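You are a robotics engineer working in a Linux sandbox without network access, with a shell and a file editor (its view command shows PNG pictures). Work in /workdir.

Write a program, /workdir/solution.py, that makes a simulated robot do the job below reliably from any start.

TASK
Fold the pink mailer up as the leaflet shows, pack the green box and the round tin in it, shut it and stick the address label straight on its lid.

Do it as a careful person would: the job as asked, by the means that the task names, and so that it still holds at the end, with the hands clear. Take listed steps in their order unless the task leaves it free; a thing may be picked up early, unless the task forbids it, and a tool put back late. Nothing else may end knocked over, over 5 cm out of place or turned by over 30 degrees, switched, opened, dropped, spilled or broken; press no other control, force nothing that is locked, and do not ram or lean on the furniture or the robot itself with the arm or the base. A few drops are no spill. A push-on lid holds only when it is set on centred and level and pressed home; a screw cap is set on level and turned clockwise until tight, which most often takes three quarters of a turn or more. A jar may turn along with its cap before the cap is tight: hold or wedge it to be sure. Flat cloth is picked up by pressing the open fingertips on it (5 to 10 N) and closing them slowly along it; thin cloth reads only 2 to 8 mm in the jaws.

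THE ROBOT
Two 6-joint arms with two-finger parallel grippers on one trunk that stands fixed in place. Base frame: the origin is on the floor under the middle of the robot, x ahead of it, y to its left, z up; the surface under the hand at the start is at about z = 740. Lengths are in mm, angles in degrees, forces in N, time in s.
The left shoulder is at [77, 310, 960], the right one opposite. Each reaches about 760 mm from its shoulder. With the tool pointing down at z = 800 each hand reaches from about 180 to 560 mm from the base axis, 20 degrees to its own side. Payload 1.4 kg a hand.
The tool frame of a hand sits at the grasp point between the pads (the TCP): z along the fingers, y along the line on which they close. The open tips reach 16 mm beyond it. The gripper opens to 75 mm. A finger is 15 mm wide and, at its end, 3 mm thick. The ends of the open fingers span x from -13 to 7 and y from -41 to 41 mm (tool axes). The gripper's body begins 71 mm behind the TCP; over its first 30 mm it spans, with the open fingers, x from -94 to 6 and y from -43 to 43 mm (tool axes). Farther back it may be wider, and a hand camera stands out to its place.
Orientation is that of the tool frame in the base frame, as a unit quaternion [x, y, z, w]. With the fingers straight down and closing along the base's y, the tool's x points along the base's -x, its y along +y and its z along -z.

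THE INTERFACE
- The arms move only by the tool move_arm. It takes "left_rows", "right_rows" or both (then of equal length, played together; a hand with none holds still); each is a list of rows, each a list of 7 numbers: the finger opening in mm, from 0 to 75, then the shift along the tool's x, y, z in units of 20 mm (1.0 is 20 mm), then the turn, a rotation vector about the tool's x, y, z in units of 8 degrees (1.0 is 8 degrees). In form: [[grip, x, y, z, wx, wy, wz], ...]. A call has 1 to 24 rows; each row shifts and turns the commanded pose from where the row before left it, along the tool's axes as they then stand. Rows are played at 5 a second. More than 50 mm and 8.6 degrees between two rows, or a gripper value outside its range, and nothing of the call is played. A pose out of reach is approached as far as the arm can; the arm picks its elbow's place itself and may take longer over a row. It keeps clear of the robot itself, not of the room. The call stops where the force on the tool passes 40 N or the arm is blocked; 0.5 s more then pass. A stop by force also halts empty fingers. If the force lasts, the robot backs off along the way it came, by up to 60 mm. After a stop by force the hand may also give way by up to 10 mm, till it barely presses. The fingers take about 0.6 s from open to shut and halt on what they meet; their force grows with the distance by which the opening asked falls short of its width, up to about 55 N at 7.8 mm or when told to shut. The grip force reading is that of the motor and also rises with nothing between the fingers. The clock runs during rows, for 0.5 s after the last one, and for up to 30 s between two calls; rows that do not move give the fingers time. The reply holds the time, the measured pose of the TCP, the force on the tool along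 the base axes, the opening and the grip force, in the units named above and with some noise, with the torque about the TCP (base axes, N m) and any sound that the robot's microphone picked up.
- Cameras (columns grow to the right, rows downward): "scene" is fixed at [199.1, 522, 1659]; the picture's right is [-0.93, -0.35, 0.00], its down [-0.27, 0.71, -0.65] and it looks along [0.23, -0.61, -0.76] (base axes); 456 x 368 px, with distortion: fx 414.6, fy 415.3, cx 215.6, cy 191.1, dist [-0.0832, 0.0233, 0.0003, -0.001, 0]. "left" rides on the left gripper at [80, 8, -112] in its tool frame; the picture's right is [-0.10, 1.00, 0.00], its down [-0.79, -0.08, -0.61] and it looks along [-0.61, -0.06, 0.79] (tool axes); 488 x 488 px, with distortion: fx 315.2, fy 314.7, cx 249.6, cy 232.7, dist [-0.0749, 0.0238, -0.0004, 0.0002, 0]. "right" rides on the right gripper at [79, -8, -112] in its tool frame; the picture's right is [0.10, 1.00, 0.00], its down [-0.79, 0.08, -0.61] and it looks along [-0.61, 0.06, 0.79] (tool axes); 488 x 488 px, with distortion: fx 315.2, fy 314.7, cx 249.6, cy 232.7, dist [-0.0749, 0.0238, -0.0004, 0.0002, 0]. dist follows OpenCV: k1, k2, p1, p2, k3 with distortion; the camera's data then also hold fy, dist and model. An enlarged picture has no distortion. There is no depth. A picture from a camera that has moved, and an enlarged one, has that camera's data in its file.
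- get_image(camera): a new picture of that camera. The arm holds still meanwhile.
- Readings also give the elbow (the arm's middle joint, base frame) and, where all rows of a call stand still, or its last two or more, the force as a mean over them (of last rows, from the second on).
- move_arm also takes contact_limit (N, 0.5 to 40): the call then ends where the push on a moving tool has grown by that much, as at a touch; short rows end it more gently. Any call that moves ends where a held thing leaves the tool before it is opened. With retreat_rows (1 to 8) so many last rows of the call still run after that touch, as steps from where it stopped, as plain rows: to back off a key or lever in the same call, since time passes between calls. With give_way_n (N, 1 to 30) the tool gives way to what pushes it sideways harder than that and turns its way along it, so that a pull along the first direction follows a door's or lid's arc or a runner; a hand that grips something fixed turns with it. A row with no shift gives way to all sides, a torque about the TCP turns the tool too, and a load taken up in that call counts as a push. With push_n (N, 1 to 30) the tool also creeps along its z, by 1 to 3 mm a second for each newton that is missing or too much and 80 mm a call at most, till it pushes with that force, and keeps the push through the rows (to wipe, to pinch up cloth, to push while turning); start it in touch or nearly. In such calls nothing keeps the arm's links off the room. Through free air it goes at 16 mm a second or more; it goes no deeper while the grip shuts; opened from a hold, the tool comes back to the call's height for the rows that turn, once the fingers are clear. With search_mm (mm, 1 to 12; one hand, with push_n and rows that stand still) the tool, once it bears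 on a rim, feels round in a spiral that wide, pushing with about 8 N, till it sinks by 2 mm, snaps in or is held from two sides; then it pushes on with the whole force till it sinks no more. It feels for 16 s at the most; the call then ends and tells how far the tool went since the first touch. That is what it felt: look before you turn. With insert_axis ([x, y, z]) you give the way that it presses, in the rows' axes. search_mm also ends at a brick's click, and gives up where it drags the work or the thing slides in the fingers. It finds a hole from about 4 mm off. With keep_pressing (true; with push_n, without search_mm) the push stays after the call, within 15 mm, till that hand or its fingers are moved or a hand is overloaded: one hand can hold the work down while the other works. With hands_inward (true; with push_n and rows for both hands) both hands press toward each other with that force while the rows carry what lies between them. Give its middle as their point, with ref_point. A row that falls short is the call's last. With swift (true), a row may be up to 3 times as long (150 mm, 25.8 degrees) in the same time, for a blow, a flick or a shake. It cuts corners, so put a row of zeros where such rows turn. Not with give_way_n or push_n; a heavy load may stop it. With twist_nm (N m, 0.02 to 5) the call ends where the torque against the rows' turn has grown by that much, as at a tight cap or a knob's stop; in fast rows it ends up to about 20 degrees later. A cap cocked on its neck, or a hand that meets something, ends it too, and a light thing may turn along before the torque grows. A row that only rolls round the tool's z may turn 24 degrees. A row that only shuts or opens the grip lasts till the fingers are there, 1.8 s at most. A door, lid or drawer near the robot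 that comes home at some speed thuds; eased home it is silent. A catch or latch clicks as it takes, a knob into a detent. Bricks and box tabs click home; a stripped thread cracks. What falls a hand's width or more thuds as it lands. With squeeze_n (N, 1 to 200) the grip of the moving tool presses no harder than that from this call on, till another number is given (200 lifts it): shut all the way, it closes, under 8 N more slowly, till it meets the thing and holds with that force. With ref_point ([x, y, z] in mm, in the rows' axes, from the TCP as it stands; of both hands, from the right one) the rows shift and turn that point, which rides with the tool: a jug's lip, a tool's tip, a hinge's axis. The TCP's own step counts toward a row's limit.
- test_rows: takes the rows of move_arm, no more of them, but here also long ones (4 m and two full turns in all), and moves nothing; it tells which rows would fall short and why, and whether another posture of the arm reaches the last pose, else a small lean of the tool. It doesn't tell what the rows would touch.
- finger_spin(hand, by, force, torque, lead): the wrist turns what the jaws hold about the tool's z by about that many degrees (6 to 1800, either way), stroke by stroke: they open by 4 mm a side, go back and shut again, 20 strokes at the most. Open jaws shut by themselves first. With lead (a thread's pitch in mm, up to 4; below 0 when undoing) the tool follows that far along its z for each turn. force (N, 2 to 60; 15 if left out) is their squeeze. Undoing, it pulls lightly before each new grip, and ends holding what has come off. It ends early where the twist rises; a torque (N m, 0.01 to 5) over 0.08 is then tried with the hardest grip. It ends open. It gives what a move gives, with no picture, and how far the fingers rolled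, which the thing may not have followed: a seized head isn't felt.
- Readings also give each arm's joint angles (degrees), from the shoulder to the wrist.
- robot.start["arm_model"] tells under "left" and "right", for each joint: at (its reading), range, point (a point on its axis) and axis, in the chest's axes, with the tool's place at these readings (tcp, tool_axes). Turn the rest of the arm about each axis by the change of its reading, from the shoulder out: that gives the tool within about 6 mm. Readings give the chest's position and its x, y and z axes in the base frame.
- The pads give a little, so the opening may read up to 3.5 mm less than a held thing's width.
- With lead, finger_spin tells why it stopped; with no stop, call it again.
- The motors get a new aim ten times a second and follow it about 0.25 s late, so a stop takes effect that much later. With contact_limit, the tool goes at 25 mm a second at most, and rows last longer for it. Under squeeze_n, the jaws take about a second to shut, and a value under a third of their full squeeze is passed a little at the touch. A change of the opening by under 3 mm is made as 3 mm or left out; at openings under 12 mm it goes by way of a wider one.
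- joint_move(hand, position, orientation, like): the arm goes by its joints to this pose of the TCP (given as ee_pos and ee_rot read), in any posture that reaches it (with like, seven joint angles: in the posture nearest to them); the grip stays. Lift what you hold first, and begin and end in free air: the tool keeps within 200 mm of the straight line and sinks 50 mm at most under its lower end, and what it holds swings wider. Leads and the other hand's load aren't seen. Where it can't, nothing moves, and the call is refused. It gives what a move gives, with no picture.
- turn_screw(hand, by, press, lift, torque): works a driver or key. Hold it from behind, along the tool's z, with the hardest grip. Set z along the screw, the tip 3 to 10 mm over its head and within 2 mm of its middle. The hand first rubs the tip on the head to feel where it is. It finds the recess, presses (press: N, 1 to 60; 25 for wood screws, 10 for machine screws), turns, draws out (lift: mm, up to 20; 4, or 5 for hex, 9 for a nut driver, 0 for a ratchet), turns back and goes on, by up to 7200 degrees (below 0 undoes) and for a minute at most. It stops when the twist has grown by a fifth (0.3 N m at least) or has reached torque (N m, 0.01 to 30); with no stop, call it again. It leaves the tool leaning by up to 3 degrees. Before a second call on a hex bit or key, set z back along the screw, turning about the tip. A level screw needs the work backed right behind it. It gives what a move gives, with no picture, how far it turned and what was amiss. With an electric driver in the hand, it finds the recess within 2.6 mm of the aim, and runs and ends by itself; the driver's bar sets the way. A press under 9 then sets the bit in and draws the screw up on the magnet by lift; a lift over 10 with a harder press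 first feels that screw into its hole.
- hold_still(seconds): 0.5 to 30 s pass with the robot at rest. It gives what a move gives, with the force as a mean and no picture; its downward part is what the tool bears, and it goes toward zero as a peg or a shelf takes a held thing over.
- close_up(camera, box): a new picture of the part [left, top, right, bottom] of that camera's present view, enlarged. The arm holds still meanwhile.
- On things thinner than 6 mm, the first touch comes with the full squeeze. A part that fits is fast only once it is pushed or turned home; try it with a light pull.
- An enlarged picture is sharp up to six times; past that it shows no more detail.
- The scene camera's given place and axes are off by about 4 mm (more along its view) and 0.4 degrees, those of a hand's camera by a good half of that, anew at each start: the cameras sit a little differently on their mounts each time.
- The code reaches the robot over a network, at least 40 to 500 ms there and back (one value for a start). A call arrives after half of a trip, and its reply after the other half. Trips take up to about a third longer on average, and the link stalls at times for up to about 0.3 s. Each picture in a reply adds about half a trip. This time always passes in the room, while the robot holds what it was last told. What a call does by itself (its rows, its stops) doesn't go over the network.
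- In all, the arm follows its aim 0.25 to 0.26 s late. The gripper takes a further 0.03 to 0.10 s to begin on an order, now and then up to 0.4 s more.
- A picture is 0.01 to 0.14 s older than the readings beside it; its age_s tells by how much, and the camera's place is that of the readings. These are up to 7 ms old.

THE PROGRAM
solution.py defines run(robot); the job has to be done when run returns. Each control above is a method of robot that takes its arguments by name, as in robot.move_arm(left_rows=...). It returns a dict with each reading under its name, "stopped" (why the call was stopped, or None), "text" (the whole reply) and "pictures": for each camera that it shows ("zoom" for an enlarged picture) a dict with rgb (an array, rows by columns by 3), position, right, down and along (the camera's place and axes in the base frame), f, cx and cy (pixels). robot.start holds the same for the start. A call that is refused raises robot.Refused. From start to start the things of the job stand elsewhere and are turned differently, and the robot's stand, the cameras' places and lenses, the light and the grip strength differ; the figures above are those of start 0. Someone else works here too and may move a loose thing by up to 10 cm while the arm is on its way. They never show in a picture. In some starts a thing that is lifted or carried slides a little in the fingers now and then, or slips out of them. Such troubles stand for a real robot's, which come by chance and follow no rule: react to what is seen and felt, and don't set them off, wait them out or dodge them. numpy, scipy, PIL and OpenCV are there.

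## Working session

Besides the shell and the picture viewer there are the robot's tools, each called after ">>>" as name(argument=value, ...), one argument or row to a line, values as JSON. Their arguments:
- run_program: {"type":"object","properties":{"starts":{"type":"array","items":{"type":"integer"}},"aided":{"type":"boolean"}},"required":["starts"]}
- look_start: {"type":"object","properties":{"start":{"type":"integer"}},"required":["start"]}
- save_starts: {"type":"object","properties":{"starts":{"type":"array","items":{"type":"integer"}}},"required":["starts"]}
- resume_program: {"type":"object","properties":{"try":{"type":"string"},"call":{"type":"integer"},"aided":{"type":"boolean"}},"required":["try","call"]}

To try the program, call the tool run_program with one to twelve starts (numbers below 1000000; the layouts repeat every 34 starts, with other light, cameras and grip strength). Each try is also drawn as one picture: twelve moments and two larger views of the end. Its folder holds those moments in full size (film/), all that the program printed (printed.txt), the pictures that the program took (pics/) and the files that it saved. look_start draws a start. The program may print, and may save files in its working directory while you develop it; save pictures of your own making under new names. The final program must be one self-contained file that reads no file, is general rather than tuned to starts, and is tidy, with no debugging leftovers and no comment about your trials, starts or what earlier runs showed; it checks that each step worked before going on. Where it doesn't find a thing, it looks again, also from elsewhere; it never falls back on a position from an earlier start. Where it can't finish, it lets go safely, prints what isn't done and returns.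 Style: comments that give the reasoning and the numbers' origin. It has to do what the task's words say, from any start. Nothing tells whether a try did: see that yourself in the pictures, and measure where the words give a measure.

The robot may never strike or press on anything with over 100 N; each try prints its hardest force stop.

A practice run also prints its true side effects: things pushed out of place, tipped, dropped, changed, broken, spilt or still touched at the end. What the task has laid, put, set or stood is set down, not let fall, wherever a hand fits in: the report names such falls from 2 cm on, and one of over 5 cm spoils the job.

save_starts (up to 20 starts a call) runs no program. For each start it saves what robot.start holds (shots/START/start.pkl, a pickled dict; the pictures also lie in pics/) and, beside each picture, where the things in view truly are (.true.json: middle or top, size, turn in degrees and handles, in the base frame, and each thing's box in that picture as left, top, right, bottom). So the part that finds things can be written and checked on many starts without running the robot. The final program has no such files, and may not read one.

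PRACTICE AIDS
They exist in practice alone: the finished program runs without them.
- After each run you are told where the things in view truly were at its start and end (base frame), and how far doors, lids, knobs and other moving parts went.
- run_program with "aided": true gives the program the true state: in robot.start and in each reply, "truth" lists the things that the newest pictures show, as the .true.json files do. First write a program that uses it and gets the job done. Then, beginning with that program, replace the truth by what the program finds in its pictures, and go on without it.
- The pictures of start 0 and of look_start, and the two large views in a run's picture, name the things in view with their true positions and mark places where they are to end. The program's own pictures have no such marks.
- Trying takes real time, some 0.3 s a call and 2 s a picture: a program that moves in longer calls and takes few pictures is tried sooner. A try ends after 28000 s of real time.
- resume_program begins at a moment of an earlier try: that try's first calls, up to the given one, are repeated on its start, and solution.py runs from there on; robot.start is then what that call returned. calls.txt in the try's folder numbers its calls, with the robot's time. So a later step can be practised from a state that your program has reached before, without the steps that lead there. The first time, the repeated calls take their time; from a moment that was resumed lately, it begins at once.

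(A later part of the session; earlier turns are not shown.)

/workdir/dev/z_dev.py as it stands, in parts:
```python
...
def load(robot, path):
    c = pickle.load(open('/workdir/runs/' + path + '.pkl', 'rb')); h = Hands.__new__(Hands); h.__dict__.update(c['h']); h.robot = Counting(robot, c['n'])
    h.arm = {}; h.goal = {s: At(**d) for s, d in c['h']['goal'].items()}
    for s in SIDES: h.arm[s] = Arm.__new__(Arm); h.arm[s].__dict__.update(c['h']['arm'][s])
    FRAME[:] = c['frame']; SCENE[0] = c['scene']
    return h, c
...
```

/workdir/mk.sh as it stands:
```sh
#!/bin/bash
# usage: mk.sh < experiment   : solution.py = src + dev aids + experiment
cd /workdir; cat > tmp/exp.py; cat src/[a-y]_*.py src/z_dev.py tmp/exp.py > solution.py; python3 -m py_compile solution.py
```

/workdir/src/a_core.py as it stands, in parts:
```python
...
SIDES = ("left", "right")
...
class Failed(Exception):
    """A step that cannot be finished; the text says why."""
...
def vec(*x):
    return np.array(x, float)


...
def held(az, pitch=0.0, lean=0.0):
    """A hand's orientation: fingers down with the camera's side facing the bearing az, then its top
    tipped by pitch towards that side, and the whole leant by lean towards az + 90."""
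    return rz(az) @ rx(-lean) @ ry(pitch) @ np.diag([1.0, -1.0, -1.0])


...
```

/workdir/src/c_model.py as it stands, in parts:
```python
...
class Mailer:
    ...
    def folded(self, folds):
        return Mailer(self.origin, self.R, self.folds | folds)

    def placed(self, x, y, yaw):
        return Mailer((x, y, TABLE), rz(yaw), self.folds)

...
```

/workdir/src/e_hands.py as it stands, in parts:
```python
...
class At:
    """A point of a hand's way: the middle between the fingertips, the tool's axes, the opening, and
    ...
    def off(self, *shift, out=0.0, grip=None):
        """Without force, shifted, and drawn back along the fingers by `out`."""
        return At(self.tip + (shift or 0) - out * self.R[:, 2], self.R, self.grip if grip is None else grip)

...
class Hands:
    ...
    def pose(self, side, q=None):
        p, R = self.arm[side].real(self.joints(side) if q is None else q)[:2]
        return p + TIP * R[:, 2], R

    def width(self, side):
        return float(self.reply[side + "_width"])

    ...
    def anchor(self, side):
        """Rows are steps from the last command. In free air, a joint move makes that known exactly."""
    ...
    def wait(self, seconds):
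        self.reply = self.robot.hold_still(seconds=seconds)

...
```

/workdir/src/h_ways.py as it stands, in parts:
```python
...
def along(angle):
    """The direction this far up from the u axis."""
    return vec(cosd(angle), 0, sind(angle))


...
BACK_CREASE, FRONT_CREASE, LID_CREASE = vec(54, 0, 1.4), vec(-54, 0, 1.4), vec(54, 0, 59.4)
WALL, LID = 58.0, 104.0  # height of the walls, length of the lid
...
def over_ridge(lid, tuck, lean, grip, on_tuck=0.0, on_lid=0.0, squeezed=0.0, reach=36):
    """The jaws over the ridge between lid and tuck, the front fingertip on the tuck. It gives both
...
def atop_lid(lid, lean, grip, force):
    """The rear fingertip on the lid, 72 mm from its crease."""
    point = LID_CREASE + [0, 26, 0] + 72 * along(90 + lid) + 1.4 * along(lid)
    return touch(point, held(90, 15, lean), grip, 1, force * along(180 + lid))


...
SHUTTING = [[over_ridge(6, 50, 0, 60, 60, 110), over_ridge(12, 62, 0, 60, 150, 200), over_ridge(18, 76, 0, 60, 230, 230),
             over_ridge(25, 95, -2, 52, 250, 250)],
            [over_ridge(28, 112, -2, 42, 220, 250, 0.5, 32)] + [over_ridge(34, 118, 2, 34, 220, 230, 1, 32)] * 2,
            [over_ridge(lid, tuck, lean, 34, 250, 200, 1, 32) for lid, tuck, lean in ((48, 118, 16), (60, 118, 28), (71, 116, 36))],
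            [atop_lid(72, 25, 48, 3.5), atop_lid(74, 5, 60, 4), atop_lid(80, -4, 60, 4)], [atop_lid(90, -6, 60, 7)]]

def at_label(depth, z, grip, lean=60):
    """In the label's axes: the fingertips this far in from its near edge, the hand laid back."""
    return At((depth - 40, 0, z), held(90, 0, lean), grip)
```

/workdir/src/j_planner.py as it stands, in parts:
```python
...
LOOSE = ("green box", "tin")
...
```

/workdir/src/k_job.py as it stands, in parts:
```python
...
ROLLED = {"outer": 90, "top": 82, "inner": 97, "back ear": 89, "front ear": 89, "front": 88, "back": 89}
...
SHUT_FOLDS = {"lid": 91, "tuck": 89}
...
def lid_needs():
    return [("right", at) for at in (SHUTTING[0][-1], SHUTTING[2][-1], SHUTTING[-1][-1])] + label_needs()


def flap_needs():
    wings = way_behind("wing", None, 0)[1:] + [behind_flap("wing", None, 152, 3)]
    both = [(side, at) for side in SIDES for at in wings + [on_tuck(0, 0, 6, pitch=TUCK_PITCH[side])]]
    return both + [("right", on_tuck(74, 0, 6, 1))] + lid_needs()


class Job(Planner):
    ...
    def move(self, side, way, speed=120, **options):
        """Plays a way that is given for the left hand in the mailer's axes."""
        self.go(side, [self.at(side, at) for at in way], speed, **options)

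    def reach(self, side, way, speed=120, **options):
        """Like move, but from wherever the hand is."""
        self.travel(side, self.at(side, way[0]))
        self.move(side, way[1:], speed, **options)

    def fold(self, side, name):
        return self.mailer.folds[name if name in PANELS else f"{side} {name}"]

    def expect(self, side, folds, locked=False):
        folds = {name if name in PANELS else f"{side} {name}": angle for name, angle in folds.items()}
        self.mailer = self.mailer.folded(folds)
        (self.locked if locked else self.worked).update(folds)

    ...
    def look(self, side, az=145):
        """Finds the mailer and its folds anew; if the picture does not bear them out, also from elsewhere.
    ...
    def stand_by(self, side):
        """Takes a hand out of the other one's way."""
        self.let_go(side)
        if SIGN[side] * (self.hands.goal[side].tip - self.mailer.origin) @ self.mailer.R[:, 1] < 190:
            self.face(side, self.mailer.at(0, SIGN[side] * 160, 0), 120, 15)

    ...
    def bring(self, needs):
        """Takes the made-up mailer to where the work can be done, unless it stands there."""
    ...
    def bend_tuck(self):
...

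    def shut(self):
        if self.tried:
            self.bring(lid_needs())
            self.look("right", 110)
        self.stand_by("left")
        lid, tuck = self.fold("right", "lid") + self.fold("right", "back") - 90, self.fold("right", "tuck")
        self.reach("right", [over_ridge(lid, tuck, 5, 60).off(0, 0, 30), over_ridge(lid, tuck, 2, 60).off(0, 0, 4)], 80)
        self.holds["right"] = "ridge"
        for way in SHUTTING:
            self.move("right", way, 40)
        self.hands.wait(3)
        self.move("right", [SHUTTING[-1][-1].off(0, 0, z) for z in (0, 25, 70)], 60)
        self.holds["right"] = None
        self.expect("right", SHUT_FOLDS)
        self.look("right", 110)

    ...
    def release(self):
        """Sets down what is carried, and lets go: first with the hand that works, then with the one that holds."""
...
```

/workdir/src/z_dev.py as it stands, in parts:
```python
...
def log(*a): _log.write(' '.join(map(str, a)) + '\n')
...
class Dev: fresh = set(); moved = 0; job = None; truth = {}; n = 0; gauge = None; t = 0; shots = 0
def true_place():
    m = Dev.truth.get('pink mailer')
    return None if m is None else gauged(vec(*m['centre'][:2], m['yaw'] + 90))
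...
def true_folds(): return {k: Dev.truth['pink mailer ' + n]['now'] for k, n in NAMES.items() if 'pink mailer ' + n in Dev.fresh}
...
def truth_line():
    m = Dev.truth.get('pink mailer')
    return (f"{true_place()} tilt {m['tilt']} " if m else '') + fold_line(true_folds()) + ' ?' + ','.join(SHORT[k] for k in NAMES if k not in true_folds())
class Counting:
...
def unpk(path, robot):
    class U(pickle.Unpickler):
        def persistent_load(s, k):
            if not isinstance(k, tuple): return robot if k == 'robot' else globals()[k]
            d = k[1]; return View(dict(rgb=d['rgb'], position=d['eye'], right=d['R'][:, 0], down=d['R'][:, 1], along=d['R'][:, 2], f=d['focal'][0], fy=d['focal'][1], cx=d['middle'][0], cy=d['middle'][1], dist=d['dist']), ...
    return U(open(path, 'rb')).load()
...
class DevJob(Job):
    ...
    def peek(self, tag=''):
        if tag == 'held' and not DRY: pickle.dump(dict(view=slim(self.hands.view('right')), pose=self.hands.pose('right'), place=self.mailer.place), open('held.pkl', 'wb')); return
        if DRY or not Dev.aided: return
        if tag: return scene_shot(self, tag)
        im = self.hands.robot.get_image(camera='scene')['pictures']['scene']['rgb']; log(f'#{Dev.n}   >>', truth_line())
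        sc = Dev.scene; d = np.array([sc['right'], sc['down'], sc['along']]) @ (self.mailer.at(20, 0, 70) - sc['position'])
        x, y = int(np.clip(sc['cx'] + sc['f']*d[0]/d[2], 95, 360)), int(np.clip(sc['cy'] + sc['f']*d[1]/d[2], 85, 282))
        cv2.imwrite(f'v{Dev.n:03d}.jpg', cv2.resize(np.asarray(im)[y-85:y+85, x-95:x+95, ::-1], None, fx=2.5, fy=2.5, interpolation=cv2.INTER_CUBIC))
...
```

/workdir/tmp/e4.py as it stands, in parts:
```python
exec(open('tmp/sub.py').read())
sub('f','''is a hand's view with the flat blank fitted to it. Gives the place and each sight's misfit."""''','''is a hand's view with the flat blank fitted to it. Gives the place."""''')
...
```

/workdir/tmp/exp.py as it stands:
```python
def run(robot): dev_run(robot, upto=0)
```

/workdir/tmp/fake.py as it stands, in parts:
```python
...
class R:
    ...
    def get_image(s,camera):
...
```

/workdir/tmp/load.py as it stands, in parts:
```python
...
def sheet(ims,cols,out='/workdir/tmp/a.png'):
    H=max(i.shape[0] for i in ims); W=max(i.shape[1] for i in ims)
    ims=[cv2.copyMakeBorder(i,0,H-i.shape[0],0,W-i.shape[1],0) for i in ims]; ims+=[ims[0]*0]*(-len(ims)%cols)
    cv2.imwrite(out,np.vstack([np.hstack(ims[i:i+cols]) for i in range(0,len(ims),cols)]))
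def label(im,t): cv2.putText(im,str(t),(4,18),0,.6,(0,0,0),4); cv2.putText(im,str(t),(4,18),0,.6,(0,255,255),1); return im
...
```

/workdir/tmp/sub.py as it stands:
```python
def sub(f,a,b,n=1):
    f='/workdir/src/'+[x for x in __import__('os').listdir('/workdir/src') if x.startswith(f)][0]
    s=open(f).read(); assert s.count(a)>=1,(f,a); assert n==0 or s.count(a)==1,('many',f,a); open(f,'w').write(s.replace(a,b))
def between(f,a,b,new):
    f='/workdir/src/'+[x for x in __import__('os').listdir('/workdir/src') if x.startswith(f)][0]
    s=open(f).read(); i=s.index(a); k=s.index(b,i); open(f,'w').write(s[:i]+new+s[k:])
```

```bash
cd /workdir && cat > tmp/revive.py <<'E'
def revive(robot, path='/workdir/runs/111_start413/ck0.pkl', n=362):
    j, d = unpk(path, Counting(robot)); Dev.job = j
    for k, v in d.items(): setattr(Dev, k, v)
    Dev.n = Dev.moved = n; Dev.aided = True; j.cheat = True; j.tried = 0; j.taken_at = None; j.hands.short = 0
    j.hands.reply = robot.start
    for s in SIDES:
        j.hands.trim[s] = np.zeros(6); j.hands.goal[s] = At(*j.hands.pose(s), j.hands.width(s)); j.hands.anchor(s)
    j.hands.robot.get_image(camera='scene')
    log('TRUTH', truth_line())
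    folds = {f'{s} {k}': v for s in SIDES for k, v in ROLLED.items() if k not in ('front', 'back')} | {'front': 88, 'back': 89, 'left wing': 89, 'right wing': 89}
    j.mailer = j.mailer.folded(folds | {k: v for k, v in true_folds().items() if k in ('lid', 'tuck')}).placed(*true_place())
    j.locked = set(folds); j.worked = {'lid', 'tuck'}; j.packed = set(LOOSE)
    for k in LOOSE: j.bench.blocks.pop(k, None)
    j.look('right', 110)
    return j
E
(cat tmp/revive.py; cat <<'E'
def run(robot):
    j = revive(robot); self = j
    try:
        self.stand_by("left")
        lid, tuck = self.fold("right", "lid") + self.fold("right", "back") - 90, self.fold("right", "tuck")
        self.reach("right", [over_ridge(lid, tuck, 5, 60).off(0, 0, 30), over_ridge(lid, tuck, 2, 60).off(0, 0, 4)], 80)
        self.holds["right"] = "ridge"; self.peek('a')
        for k, way in enumerate(SHUTTING):
            for at in (way if k < 2 else [None]):
                self.move("right", [at] if at else way, 40); self.peek('a')
        self.hands.wait(3)
        self.move("right", [SHUTTING[-1][-1].off(0, 0, z) for z in (0, 25, 70)], 60)
        self.holds["right"] = None
        self.expect("right", SHUT_FOLDS)
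        self.look("right", 110)
    except Exception: log(traceback.format_exc())
E
) | ./mk.sh
```

```text
(no output)
```

>>> resume_program(
  try="110_start413",
  call=362,
  aided=true,
)

```text
start 413: the program ran to its end; ended at 643 s after 40 calls; force stops 0; side effects: none; picture: runs/112_start413/film.png
truly, at the start (base frame, mm): pink mailer middle [338.0, -79.0, 741.0], turned -88.0 degrees; green box middle [502.0, 187.0, 749.0], turned -137.0 degrees; pink mailer inside top [342.0, -79.0, 743.0], turned -88.0 degrees; round tin middle [325.0, 218.0, 748.0], turned -100.0 degrees; address label middle [443.0, -295.0, 815.0], turned -103.0 degrees; pink mailer right outer wall middle [342.0, -197.0, 741.0], turned to -0.0 degrees (shut 90.0, open 0.0); pink mailer right wall top middle [343.0, -229.0, 741.0], turned to 0.0 degrees (shut 90.0, open 0.0); pink mailer right back ear middle [423.0, -185.0, 741.0], turned to 0.0 degrees (shut 90.0, open 0.0); pink mailer right inner wall middle [344.0, -261.0, 741.0], turned to 0.0 degrees (shut 90.0, open 0.0); pink mailer right front ear middle [260.0, -191.0, 741.0], turned to -0.0 degrees (shut 90.0, open 0.0); pink mailer back wall middle [421.0, -76.0, 741.0], turned to -0.0 degrees (shut 90.0, open 0.0); pink mailer left inner wall middle [331.0, 102.0, 741.0], turned to 0.0 degrees (shut 90.0, open 0.0); label feeder middle [485.0, -305.0, 777.0], turned -103.0 degrees; pink mailer front wall middle [255.0, -82.0, 741.0], turned to 0.0 degrees (shut 90.0, open 0.0); pink mailer left wall top middle [332.0, 70.0, 741.0], turned to 0.0 degrees (shut 90.0, open 0.0); pink mailer right lid wing middle [506.0, -171.0, 741.0], turned to 0.0 degrees (shut 90.0, open 0.0)
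truly, at the end (base frame, mm): pink mailer middle [375.0, -32.0, 741.0], turned -105.0 degrees; green box middle [406.0, -39.0, 752.0], turned 75.0 degrees; pink mailer inside top [379.0, -33.0, 743.0], turned -105.0 degrees; round tin middle [354.0, -26.0, 752.0], turned -25.0 degrees; address label middle [443.0, -295.0, 815.0], turned -103.0 degrees; pink mailer left wall top middle [398.0, 50.0, 800.0], turned to 81.8 degrees (shut 90.0, open 0.0); pink mailer left front ear middle [368.0, 58.0, 769.0], turned to 89.5 degrees (shut 90.0, open 0.0); pink mailer left outer wall middle [399.0, 53.0, 771.0], turned to 89.6 degrees (shut 90.0, open 0.0); pink mailer left inner wall middle [397.0, 46.0, 772.0], turned to 97.4 degrees (shut 90.0, open 0.0); pink mailer left lid wing middle [397.0, 42.0, 776.0], turned to 89.0 degrees (shut 90.0, open 0.0); earth block middle [430.0, 358.0, 760.0], turned -90.0 degrees; pink mailer right wall top middle [353.0, -114.0, 800.0], turned to 81.5 degrees (shut 90.0, open 0.0); pink mailer left back ear middle [427.0, 42.0, 769.0], turned to 89.5 degrees (shut 90.0, open 0.0); pink mailer right front ear middle [323.0, -106.0, 769.0], turned to 89.5 degrees (shut 90.0, open 0.0); pink mailer front wall middle [323.0, -18.0, 770.0], turned to 89.2 degrees (shut 90.0, open 0.0); pink mailer lid middle [376.0, -32.0, 797.0], turned to 91.3 degrees (shut 90.0, open 0.0)
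truly, parts that move: pink mailer right outer wall turns from 90 (shut) to 0 (open) degrees: -0 at the start, -4.1 to 91.6 on the way, 89.6 at the end; pink mailer right wall top turns from 90 (shut) to 0 (open) degrees: 0 at the start, -0.4 to 95.2 on the way, 81.5 at the end; pink mailer right back ear turns from 90 (shut) to 0 (open) degrees: 0 at the start, -8.9 to 161.1 on the way, 89.5 at the end; pink mailer right inner wall turns from 90 (shut) to 0 (open) degrees: 0 at the start, -2.8 to 109.8 on the way, 97.7 at the end; pink mailer right front ear turns from 90 (shut) to 0 (open) degrees: -0 at the start, -22.6 to 154.2 on the way, 89.5 at the end; pink mailer back wall turns from 90 (shut) to 0 (open) degrees: -0 at the start, -0 to 91.3 on the way, 91.3 at the end; pink mailer left inner wall turns from 90 (shut) to 0 (open) degrees: 0 at the start, -2.1 to 104.1 on the way, 97.4 at the end; pink mailer front wall turns from 90 (shut) to 0 (open) degrees: 0 at the start, 0 to 144.5 on the way, 89.2 at the end
```

```bash
cd /workdir; cut -c1-230 runs/112_start413/log.txt | sed 's/L[a-z]*=[0-9-]* //g; s/R[a-z]*=[0-9-]* //g'; python3 - <<'E'
exec(open('tmp/load.py').read())
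fs=sorted(glob.glob('runs/112_start413/v*.jpg'))
sheet([label(cv2.resize(cv2.imread(f),(400,320)),f.split('/')[-1]) for f in fs],4,'tmp/s1.png')
E
```

```text
TRUTH [375.7 -27.5 -13.3] tilt 0 tuck=41 ?F,B,lid,Rbe,Ro,Ri
#366 609.3 travel/travel R7 at [ -28.1 -133.3  236.2] d [ 0.5  0.3 -0. ] r [-0.1  0.  -0. ] F [-3.2 -2.3 -2.6] 
#368 611.5 travel/travel R7 at [-144.2  -76.2  230.5] d [-0.4  0.2 -0.6] r [-0.2 -0.1 -0. ] F [1.9 0.6 1.7] 
#370 LOOK r sup 0.84 err [ 1.  0. -0.] {} moved [0. 0. 0.] true [375.7 -27.5 -13.3] tilt 0 tuck=41 ?F,B,lid,Rbe,Ro,Ri | 0.1s
#371 614.1 travel/travel R8 at [ 55.2 -23.9 223.1] d [0.9 2.1 0.2] r [ 0.1 -0.1 -0.1] F [-3.  -2.6 -2. ] w 60.0 
#372 615.1 _run_module_as_main/_run_code R2 at [ 54.3 -27.  194.9] d [-0.1 -1.  -0.5] r [-0.2 -0.2  0. ] F [1.  0.2 2.1] w 60.0 
#373   >> a [375.7 -27.5 -13.3] tilt 0 B=90 lid=2 tuck=42 ?F,Lfe,Lbe,Lo,Li
#374 616.1 _run_module_as_main/_run_code R2 at [ 42.6 -28.3 180. ] d [-1.5 -2.3 -4.2] r [-0.3  0.5  0. ] F [-5.5 -5.4 -0.2] w 60.0 
#375   >> a [375.7 -27.5 -13.3] tilt 0 B=91 lid=7 tuck=53 ?F,Lfe,Lbe,Lo,Li
#376 617.5 _run_module_as_main/_run_code R3 at [ 28.1 -27.5 168.9] d [-0.1 -1.5 -3.5] r [-0.2 -0.   0.2] F [-2.8 -4.1  1. ] w 60.0 
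#377   >> a [375.7 -27.5 -13.3] tilt 0 B=91 lid=12 tuck=66 ?F,Lfe,Lbe,Lo,Li
#378 618.8 _run_module_as_main/_run_code R3 at [ 21.8 -29.2 153.3] d [ 5.9 -3.2 -3.9] r [-0.5 -0.8 -0.3] F [-1.6 -1.1  4.7] w 60.0 
#379   >> a [375.7 -27.5 -13.3] tilt 0 B=91 lid=16 tuck=86 ?F,Lfe,Lbe,Lo,Li
#380 621.0 _run_module_as_main/_run_code R4 at [ 12.2 -30.3 129. ] d [ 8.1 -4.3 -6.9] r [-0.7 -1.1 -0.6] F [-1.9 -1.2  2.5] w 51.2 
#381   >> a [380.8 -29.5 -12.3] tilt 0 F=90 B=91 lid=20 tuck=109 ?Lfe,Lbe,Lo,Lt,Li
#382 622.1 _run_module_as_main/_run_code R2 at [ 10.8 -28.3 124. ] d [ 6.2 -2.3 -2.9] r [-0.1 -1.1 -0. ] F [3.1 3.5 4.9] w 40.2 
#383   >> a [379.8 -29.5 -12.3] tilt 0 F=90 B=91 lid=23 tuck=119 ?Lfe,Lbe,Lo,Lt,Li
#384 623.2 _run_module_as_main/_run_code R2 at [  3.8 -27.5 119.1] d [ 7.2 -1.5  0.5] r [ 0.  -1.1 -0.2] F [5.4 6.1 4.5] w 34.0 
#385   >> a [375.7 -27.5 -13.3] tilt 0 F=90 B=91 lid=26 tuck=129 ?Lfe,Lbe,Lo,Lt,Li
    ! stopped in row 1 (right hand): the held thing left the tool; the commanded pose is now the measured one
#386 624.3 _run_module_as_main/_run_code R1 at [  7.5 -27.6 122.2] d [11.  -1.6  3.6] r [ 0.1 -2.1 -0.2] F [-0.8 -1.   1.5] w 33.8 stopped in row 1 (right hand): the held thing left the tool; the commanded pose is now the measured
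#387 625.3 _run_module_as_main/_run_code L1 at [-74.1 234.8 159.2] d [0.2 0.7 0.9] r [-0.1  0.   0.3] F [-1.2 -0.3  0.1] 
#387 625.3 _run_module_as_main/_run_code R2 at [ -1.9 -26.9 117.2] d [ 1.5 -0.9 -1.4] r [ 0.3 -0.2 -0.1] F [5.3 6.3 5.6] w 34.2 
#388   >> a [375.7 -27.5 -13.3] tilt 0 F=90 B=91 lid=31 tuck=126 ?Lfe,Lbe,Lo,Lt,Li
#389 627.8 _run_module_as_main/_run_code R9 at [-30.4 -27.2  70.4] d [-2.3 -1.2 -0.9] r [ 0.2  0.5 -0.1] F [1.7 0.7 2.8] w 34.2 
#390   >> a [374.7 -27.6 -13.3] tilt 0 F=90 B=91 lid=71 tuck=122 ?Lfe,Lbe,Lo,Lt,Li
#391 629.9 _run_module_as_main/_run_code R7 at [-53.6 -27.9  70.7] d [-7.  -1.9 -4.7] r [-0.4  1.5  0.1] F [-1.8 -1.5  2.9] w 60.0 
#392   >> a [359.7 -24.7 -14.3] tilt 0 F=89 B=91 lid=82 tuck=97 ?Lfe,Lbe,Lo,Lt,Li
#393 631.0 _run_module_as_main/_run_code R2 at [-53.6 -28.1  60.9] d [-5.7 -2.1 -3. ] r [0.  0.9 0.2] F [-2.8 -1.5  9. ] w 59.6 
#394   >> a [359.7 -24.7 -14.3] tilt 0 F=89 B=91 lid=91 tuck=88 ?Lfe,Lbe,Lo,Lt,Li
#396 637.3 _run_module_as_main/_run_code R10 at [-51.9 -26.9 131.7] d [-4.1 -0.9 -2.3] r [0.1 0.8 0.3] F [3.7 3.7 0. ] w 59.8 
#397 638.7 travel/travel R4 at [ -32.  -137.8  231.2] d [-3.4 -4.1 -5. ] r [-0.2  1.2  0. ] F [-3.1 -1.9 -2.2] 
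#400 641.6 travel/travel R7 at [-142.9  -74.9  233.7] d [0.8 1.5 2.5] r [ 0.5 -0.4  0.1] F [ 2.   0.7 -0.1] 
#402 LOOK r sup 0.93 err [ 1.  1. -0.] {lid: 18} moved [-17.   3.  -1.] true [359.7 -24.7 -14.3] tilt 0 F=89 lid=91 ?B,tuck,Rbe,Ro,Ri,Rw | 1.6s
```

View /workdir/tmp/s1.png

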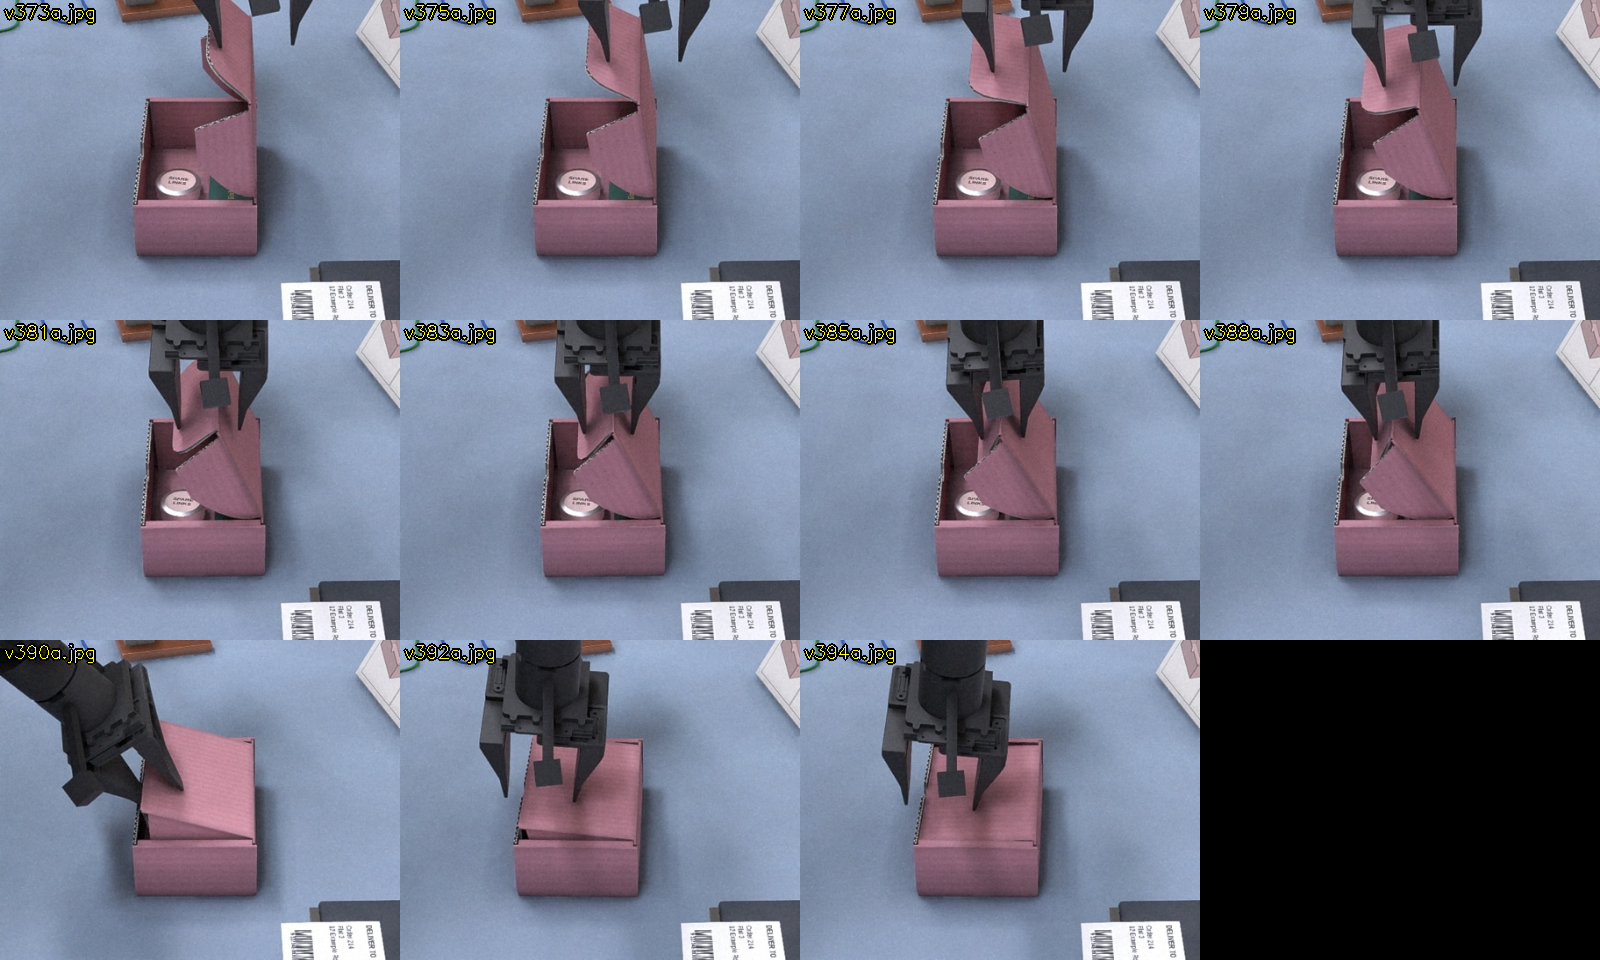

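```bash
cd /workdir && for d in runs/09[5-9]_* runs/10[0-9]_*; do f=$d/log.txt; [ -f $f ] || continue; awk -v d=$d '/===== ck13/{on=1} /===== ck14|===== FAILED|===== END/{if(on){print d, "looks:" L, "stops:" S, $2,$3,$4; on=0}} on&&/LOOK/{for(i=1;i<=NF;i++) if($i ~ /^(lid|tuck)=/) L=L" "$i} on&&/! stopped/{S=S+1}' $f; done | cut -c6-150
```

```text
099_start218 looks: tuck=42 stops: 666.0 ===== ck14
101_start252 looks: stops: 685.0 ===== ck14
101_start264 looks: lid=91 tuck=88 stops: 657.8 ===== ck14
101_start268 looks: lid=91 stops: 620.0 ===== ck14
105_start303 looks: lid=91 stops: 649.2 ===== ck14
106_start308 looks: lid=91 lid=92 stops:1 651.1 ===== ck14
106_start310 looks: lid=91 stops: 578.6 ===== ck14
106_start316 looks: lid=91 stops: 671.3 ===== ck14
106_start321 looks: lid=91 stops: 706.5 ===== ck14
106_start325 looks: lid=91 stops: 824.4 ===== ck14
108_start348 looks: lid=91 stops: 697.3 ===== ck14
108_start352 looks: lid=10 tuck=70 lid=10 tuck=70 lid=85 tuck=94 stops: 679.7 ===== ck14
108_start353 looks: lid=91 stops: 786.9 ===== ck14
108_start356 looks: lid=18 tuck=30 stops: 623.5 ===== ck14
108_start358 looks: lid=91 stops: 636.5 ===== ck14
108_start360 looks: lid=91 stops: 745.2 ===== ck14
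108_start361 looks: lid=91 stops: 691.2 ===== ck14
108_start362 looks: lid=91 stops:1 772.1 ===== ck14
108_start363 looks: stops: 690.2 ===== ck14
108_start364 looks: lid=91 stops: 683.7 ===== ck14
109_start340 looks: tuck=88 stops: 877.7 ===== ck14
109_start346 looks: lid=91 tuck=88 stops: 630.5 ===== ck14
109_start349 looks: lid=91 tuck=88 stops: 795.3 ===== ck14
109_start365 looks: lid=91 tuck=88 stops: 633.7 ===== ck14
109_start369 looks: lid=91 tuck=88 stops: 857.4 ===== ck14
109_start370 looks: lid=91 tuck=88 stops: 674.5 ===== ck14
109_start372 looks: lid=91 tuck=88 stops: 851.5 ===== ck14
109_start381 looks: lid=91 tuck=88 stops: 850.4 ===== ck14
109_start385 looks: lid=91 tuck=88 stops: 651.1 ===== ck14
109_start386 looks: lid=91 tuck=88 stops:1 697.7 ===== ck14
109_start390 looks: lid=91 tuck=88 stops: 646.4 ===== ck14
```

```bash
cd /workdir && sed -n 300,470p src/k_job.py
```

```text
    def lay_out(self):
        """Gives the hand that is to lift the lid. If neither can where the blank lies, it is dragged."""
        for _ in range(4):
            options = {side: back_needs(side, self.fold(side, "back")) for side in SIDES}
            cost, side = min((self.cost_here(needs), side) for side, needs in options.items())
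            if cost < 45:
                break
            hold = on_base("back", 10)
            side, place = self.choose(options, {side: [(OTHER[side], hold)] for side in SIDES})
            if norm(place - self.mailer.place) > 1:
                self.drag(OTHER[side], hold, place)
        return side

    def shift(self, side, hold, place):
        """Moves the mailer, which the hand holds in this way, just clear of the table. Tells whether it did."""
        if norm(place - self.mailer.place) < 1:
            return False
        self.move(side, [hold.off(0, 0, 2)])
        self.mailer = self.mailer.placed(*place)
        self.move(side, [hold.off(0, 0, 2)] * 3, 80)
        return True

    def carry(self, side, needs):
        """The hand takes the front wall, and carries the mailer to where the work can be done."""
        other, taking = OTHER[side], [on_front(30).off(out=75), on_front(0)]
        cost = {hand: self.cost_here([(hand, at) for at in taking], LOOSE) for hand in SIDES}
        # If the mailer lies badly for this hand, the other one brings it.
        helpers = [other] if self.holds[side] != "front" and cost[side] > cost[other] + 150 else []
        place = self.choose({side: needs + [(hand, on_front(0)) for hand in helpers]})[1]
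        for hand in helpers + [side]:
            self.stand_by(OTHER[hand])
            self.hold_front(hand)
            if self.shift(hand, on_front(0), place):
                self.move(hand, [on_front(0, 5)])

    # ------------------------------------------------------------------------ folding

    def pinch_up(self, side):
        """The bite holds only if the outer fingertip stands right on the table, so the hand's tilt is varied."""
        for tilt in (1.2, 0, 2.5, -1, 4):
            down, leaning = pinch(20, tilt)
            self.reach(side, [down.off(0, 0, 45), down.off(0, 0, 28)], squeeze_n=200)
            self.move(side, [down.off(0, 0, 14)], 40)
            self.holds[side] = "edge"
            self.move(side, [down.off(0, 0, 2), down], 40)
            self.move(side, [down.but(grip=grip) for grip in (68, 62, 62)])
            self.move(side, leaning, 40)
            self.peek()
            if self.hands.reply[side + "_grip_force"] > 2:
                return
            self.let_go(side)
            self.look(side, 110)
        raise Failed("the blank's edge slips out of the jaws")

    def lift_lid(self, side, angle):
        """One hand gets a finger under the lid, raises it to this angle, and takes hold of it."""
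        holder, start = OTHER[side], min(max(self.fold(side, "back"), 12), angle - 12)
        beside = under_lid(start, 0, 142, 14)
        self.reach(side, [beside.off(0, 10, 50), beside])
        if self.fold(side, "back") < 10:
            self.pinch_up(holder)
        self.holds[side] = "lid"
        self.move(side, [beside, under_lid(start, 0, 100, 12), under_lid(start, 0, 60, 8)], 80)
        if self.holds[holder]:
            self.go(holder, [self.hands.goal[holder].but(grip=66)] * 2)
        self.hold_base(holder, on_base("back", 18))
        self.peek()
        self.move(side, [under_lid(back) for back in np.r_[np.arange(start, angle - 9, 4), angle - 8]], 60)
        self.peek()
        holding = on_lid(angle - 6, 0, angle, bend=150)
        self.move(side, [holding.off(-10, 0, 0, grip=20)] + [holding] * 3, 60)
        if not 0.8 < self.hands.width(side) < 5:
            raise Failed("the lid is not in the jaws")

    def overbending(self, side):
        """The angle at which this hand can take the lid: the lower, the farther that stays from the other
        wrist. And what each hand needs to bend the wall over; the other one must first take the lid from it."""
        angle = next((angle for angle in (70, 78) if self.cost_here([(side, on_lid(angle - 6, 0, angle)), (side, at_ease(angle))]) < 35), 85)
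        handing = [(side, at_ease(angle))] + [(OTHER[side], at) for at in beside_lid(angle - 20, angle)]
        return angle, {side: overbend_needs(side, angle), OTHER[side]: handing + overbend_needs(OTHER[side], angle)}

    def raise_back(self):
        # Room for the overbending is made while both hands are still free.
        side = self.lay_out()
        angle, options = self.overbending(side)
        self.choose(options, favourite=side, folds={"back": angle - 20, "lid": 20})
        side = self.lay_out()
        holder = OTHER[side]
        self.look(holder, 110)
        angle, options = self.overbending(side)
        self.lift_lid(side, angle)
        self.move(side, [at_ease(angle)], 60)
        self.expect(side, {"back": angle - 20, "lid": 20})
        self.stand_by(holder)
        bender, place = self.choose(options, favourite=side)
        if self.shift(side, at_ease(angle).off(0, 0, 3), place):
            self.look(holder)
        if bender != side:
            self.holds[bender] = "lid"
            self.reach(bender, beside_lid(angle - 20, angle) + [at_ease(angle).but(grip=30)] + [at_ease(angle)] * 3, 80)
            if not 0.8 < self.hands.width(bender) < 5:
                raise Failed("the lid is not in the jaws")
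            self.stand_by(side)
            side, holder = bender, side
        self.peek()
        self.hold_base(holder, on_base("lid", 14))
        self.move(side, [overbent(back) for back in np.r_[np.arange(angle, 135, 10), 140]], 80)
        self.hands.wait(12)
        self.peek()
        resting = on_lid(76, 0, max(angle, 78))
        self.move(side, [on_lid(back, 0, press=2, bend=4 * (back - 70)) for back in (125, 110, 95)] + [resting], 80)
        self.move(side, [resting.but(grip=50)] * 2 + [resting.off(0, 80, 25, grip=50)])
        self.holds[side] = None
        self.let_go(holder)
        self.expect(side, {"back": 72, "lid": 0})
        self.look(side, 110)

    def raise_front(self):
        back, lid, front = (self.mailer.folds[name] for name in ("back", "lid", "front"))
        side, place = self.choose({side: front_needs(side) for side in SIDES},
                                  {side: [(OTHER[side], at) for at in beside_lid(back, back + lid)] for side in SIDES})
        holder, start = OTHER[side], max(front, 30)
        self.stand_by(side)
        self.hold_lid(holder)
        # Hanging by its lid, the mailer sags till the back crease is at 72 degrees or less. Held 3 degrees
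        # nose up and lifted, it lets a finger in under the front wall.
        hang = min(back - 4, 72) - 3
        level_hold = on_lid(hang + 2, 0, hang + lid)
        lifted = level_hold.off(0, 0, max(41 - 57.5 * sind(front), 3))
        self.move(holder, [on_lid(82, 0).off(0, 0, 15)], 80)
        self.mailer = self.mailer.placed(*place)
        self.move(holder, [lifted] * 2, 80)
        self.peek()
        under = before_front(start, 0, 1).off(np.interp(start, [30, 55], [4, 0]), 0, 3)
        clear = under.off(-np.interp(start, [30, 55], [32, 7]), 0, 2)
        self.reach(side, [clear.off(out=50), clear, under], 80)
        self.holds[side] = "edge"
        self.move(holder, [level_hold, level_hold.but(grip=50)], 60)
        self.peek()
        # A wall that was flat slides a little down the finger.
        self.mailer = self.mailer.placed(*self.mailer.at(np.interp(front, [10, 55], [7, -2]), 0, 0)[:2], self.mailer.yaw)
        self.hold_base(holder, on_base("front", 22))
        self.peek()

        def against(angle):
            return before_front(angle, np.interp(angle, [30, 50, 90, 135], [2.5, 4, 5, 6]))

        self.move(side, [against(angle) for angle in np.arange(start, 134, 5)] + [against(136)], 60)
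        self.peek()
        # At 135 degrees the wall jams, with its ears on the side flaps. It must go 12 degrees further, but
        # no more, or the ears stay bent far back. So the force is dosed by how far the fingertip sinks.
        self.move(side, [pressing_front(9)] * 2)
        jammed, force = self.hands.pose(side)[0], 14
        for _ in range(6):
            self.move(side, [pressing_front(force)])
            self.hands.wait(1.5)
            force = min(force + np.clip(6 - norm(self.hands.pose(side)[0] - jammed), -3, 3), 27)
        self.peek()
        leaving = [before_front(angle, 0) for angle in (95, 80, 70)]
        self.move(side, [against(angle) for angle in (136, 125, 110)] + leaving + [leaving[-1].off(0, 0, 50)], 60)
        self.holds[side] = None
        self.expect(side, {"front": 86, "left front ear": -11, "right front ear": -11})
        self.let_go(holder)
        self.look(side, 150)

    def sweep(self, side, flap, most, force, seconds):
        """Sweeps an ear or a wing inward with the shut fingers."""
        start = self.fold(side, flap)
        way = way_behind(flap, self.mailer, start)
        self.reach(side, way[:2])
        self.holds[side] = "edge"
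```

```bash
cd /workdir && python3 - <<'E'
exec(open('tmp/sub.py').read())
sub('h','''def at_label(depth, z, grip, lean=60):''','''def on_wall(press=0.0):
    """Both fingertips on the side wall's top, the hand laid so far out that the lid swings past it."""
    return At((-24, 82, 64), held(90, 52), 44, (0, 0, -press))


def under_tuck(lid, tuck, force=0.0, gap=0.0):
    """The shut fingers from the side under the tuck flap, to swing the lid open. Where they cross the
    flap's edge they reach 25 mm above their tips, and 7 mm to either side."""
    point, face = LID_CREASE + [0, 48, 0] + LID * along(90 + lid) + 28 * along(90 + lid + tuck), along(lid + tuck)
    return At(point - (vec(7, 0, 25) + gap) * face, held(90, 60), 0, force * along(lid + 7))


def at_label(depth, z, grip, lean=60):''')
sub('k','''    def shut(self):
        if self.tried:
            self.bring(lid_needs())
            self.look("right", 110)
''','''    def reopen(self):
        """A tuck that misses the front wall's inside leaves the lid half shut, where a push on the tuck only
        slides the box. So the lid is swung back; its crease springs forward again by some 30 degrees."""
        lid, tuck = self.fold("right", "lid"), self.fold("right", "tuck")
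        self.reach("left", [on_wall().off(0, 30, 40), on_wall().off(0, 0, 12)])
        self.holds["left"] = "base"
        self.move("left", [on_wall(), on_wall(14)], 40)
        self.peek("r")
        under = under_tuck(lid, tuck, gap=8)
        self.reach("right", [under.off(out=70), under], 80)
        self.holds["right"] = "edge"
        self.peek("r")
        self.move("right", [under_tuck(angle, tuck - 7, 2.5) for angle in np.linspace(lid, -30, 10)], 60)
        self.hands.wait(3)
        self.peek("r")
        self.move("right", [under_tuck(angle, tuck) for angle in (-15, 0, 20)], 60)
        self.peek("r")
        self.release()
        self.expect("right", {"lid": 5, "tuck": tuck})
        self.stand_by("left")
        self.look("right", 110)

    def shut(self):
        if self.tried:
            if self.fold("right", "lid") >= 25:
                self.reopen()
            if self.fold("right", "lid") >= 25:
                raise Failed("the lid does not stay open")
            self.bring(flap_needs())
            self.look("right", 110)
            if self.fold("right", "tuck") < 45:
                self.bend_tuck()
''')
E
cat > tmp/provoke.py <<'E'
def provoke(self):
    self.stand_by("left")
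    lid, tuck = self.fold("right", "lid") + self.fold("right", "back") - 90, self.fold("right", "tuck")
    self.reach("right", [over_ridge(lid, tuck, 5, 60).off(0, 0, 30), over_ridge(lid, tuck, 2, 60).off(0, 0, 4)], 80)
    self.holds["right"] = "ridge"
    self.move("right", SHUTTING[0], 40)
    self.move("right", [SHUTTING[0][-1].off(0, 0, 60, grip=60), atop_lid(10, 0, 60, 0).off(20, 0, 60), atop_lid(10, 0, 60, 0).off(12, 0, 0)], 80)
    self.move("right", [atop_lid(a, 0, 60 if a < 50 else 10, 3.5) for a in (20, 35, 50, 65, 80)] + [atop_lid(90, -6, 10, 7)], 60)
    self.hands.wait(3)
    self.move("right", [atop_lid(90, -6, 10, 7).off(0, 0, z) for z in (0, 25, 70)], 60)
    self.holds["right"] = None
    self.expect("right", SHUT_FOLDS)
    self.look("right", 110)
E
(cat tmp/revive.py tmp/provoke.py; cat <<'E'
def run(robot):
    j = revive(robot)
    try:
        provoke(j)
        j.tried = 1
        j.shut()
    except Exception: log(traceback.format_exc())
E
) | ./mk.sh
```

```text
(no output)
```

>>> resume_program(
  try="110_start413",
  call=362,
  aided=true,
)

```text
start 413: the program ran to its end; ended at 687 s after 49 calls; force stops 0; side effects: none; picture: runs/113_start413/film.png
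truly, at the start (base frame, mm): pink mailer middle [338.0, -79.0, 741.0], turned -88.0 degrees; green box middle [502.0, 187.0, 749.0], turned -137.0 degrees; pink mailer inside top [342.0, -79.0, 743.0], turned -88.0 degrees; round tin middle [325.0, 218.0, 748.0], turned -100.0 degrees; address label middle [443.0, -295.0, 815.0], turned -103.0 degrees; pink mailer right outer wall middle [342.0, -197.0, 741.0], turned to -0.0 degrees (shut 90.0, open 0.0); pink mailer right wall top middle [343.0, -229.0, 741.0], turned to 0.0 degrees (shut 90.0, open 0.0); pink mailer right back ear middle [423.0, -185.0, 741.0], turned to 0.0 degrees (shut 90.0, open 0.0); pink mailer right inner wall middle [344.0, -261.0, 741.0], turned to 0.0 degrees (shut 90.0, open 0.0); pink mailer right front ear middle [260.0, -191.0, 741.0], turned to -0.0 degrees (shut 90.0, open 0.0); pink mailer back wall middle [421.0, -76.0, 741.0], turned to -0.0 degrees (shut 90.0, open 0.0); pink mailer left inner wall middle [331.0, 102.0, 741.0], turned to 0.0 degrees (shut 90.0, open 0.0); label feeder middle [485.0, -305.0, 777.0], turned -103.0 degrees; pink mailer front wall middle [255.0, -82.0, 741.0], turned to 0.0 degrees (shut 90.0, open 0.0); pink mailer left wall top middle [332.0, 70.0, 741.0], turned to 0.0 degrees (shut 90.0, open 0.0); pink mailer right lid wing middle [506.0, -171.0, 741.0], turned to 0.0 degrees (shut 90.0, open 0.0)
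truly, at the end (base frame, mm): pink mailer middle [316.0, -24.0, 741.0], turned -106.0 degrees; green box middle [345.0, -36.0, 752.0], turned 74.0 degrees; pink mailer inside top [320.0, -26.0, 743.0], turned -106.0 degrees; round tin middle [301.0, -17.0, 752.0], turned -26.0 degrees; address label middle [443.0, -295.0, 815.0], turned -103.0 degrees; pink mailer tuck flap middle [328.0, -28.0, 897.0], turned to 95.0 degrees (shut 90.0, open 0.0); pink mailer right lid wing middle [318.0, -106.0, 849.0], turned to 88.3 degrees (shut 90.0, open 0.0); pink mailer left lid wing middle [361.0, 43.0, 849.0], turned to 88.2 degrees (shut 90.0, open 0.0); pink mailer left wall top middle [340.0, 57.0, 800.0], turned to 81.9 degrees (shut 90.0, open 0.0); pink mailer lid middle [360.0, -37.0, 851.0], turned to 8.8 degrees (shut 90.0, open 0.0); pink mailer right wall top middle [292.0, -106.0, 800.0], turned to 81.5 degrees (shut 90.0, open 0.0); pink mailer left outer wall middle [341.0, 61.0, 771.0], turned to 89.6 degrees (shut 90.0, open 0.0); pink mailer left inner wall middle [339.0, 54.0, 772.0], turned to 97.3 degrees (shut 90.0, open 0.0); earth block middle [430.0, 358.0, 760.0], turned -90.0 degrees; pink mailer right front ear middle [263.0, -98.0, 769.0], turned to 89.5 degrees (shut 90.0, open 0.0); pink mailer right inner wall middle [293.0, -103.0, 772.0], turned to 97.7 degrees (shut 90.0, open 0.0)
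truly, parts that move: pink mailer right outer wall turns from 90 (shut) to 0 (open) degrees: -0 at the start, -0 to 89.6 on the way, 89.6 at the end; pink mailer right wall top turns from 90 (shut) to 0 (open) degrees: 0 at the start, 0 to 81.5 on the way, 81.5 at the end; pink mailer right back ear turns from 90 (shut) to 0 (open) degrees: 0 at the start, 0 to 0 on the way, 0 at the end; pink mailer right inner wall turns from 90 (shut) to 0 (open) degrees: 0 at the start, 0 to 97.7 on the way, 97.7 at the end; pink mailer right front ear turns from 90 (shut) to 0 (open) degrees: -0 at the start, -0 to 89.5 on the way, 89.5 at the end; pink mailer back wall turns from 90 (shut) to 0 (open) degrees: -0 at the start, -0 to 91.3 on the way, 90.2 at the end; pink mailer left inner wall turns from 90 (shut) to 0 (open) degrees: 0 at the start, 0 to 97.5 on the way, 97.3 at the end; pink mailer front wall turns from 90 (shut) to 0 (open) degrees: 0 at the start, 0 to 89.6 on the way, 89.5 at the end
```

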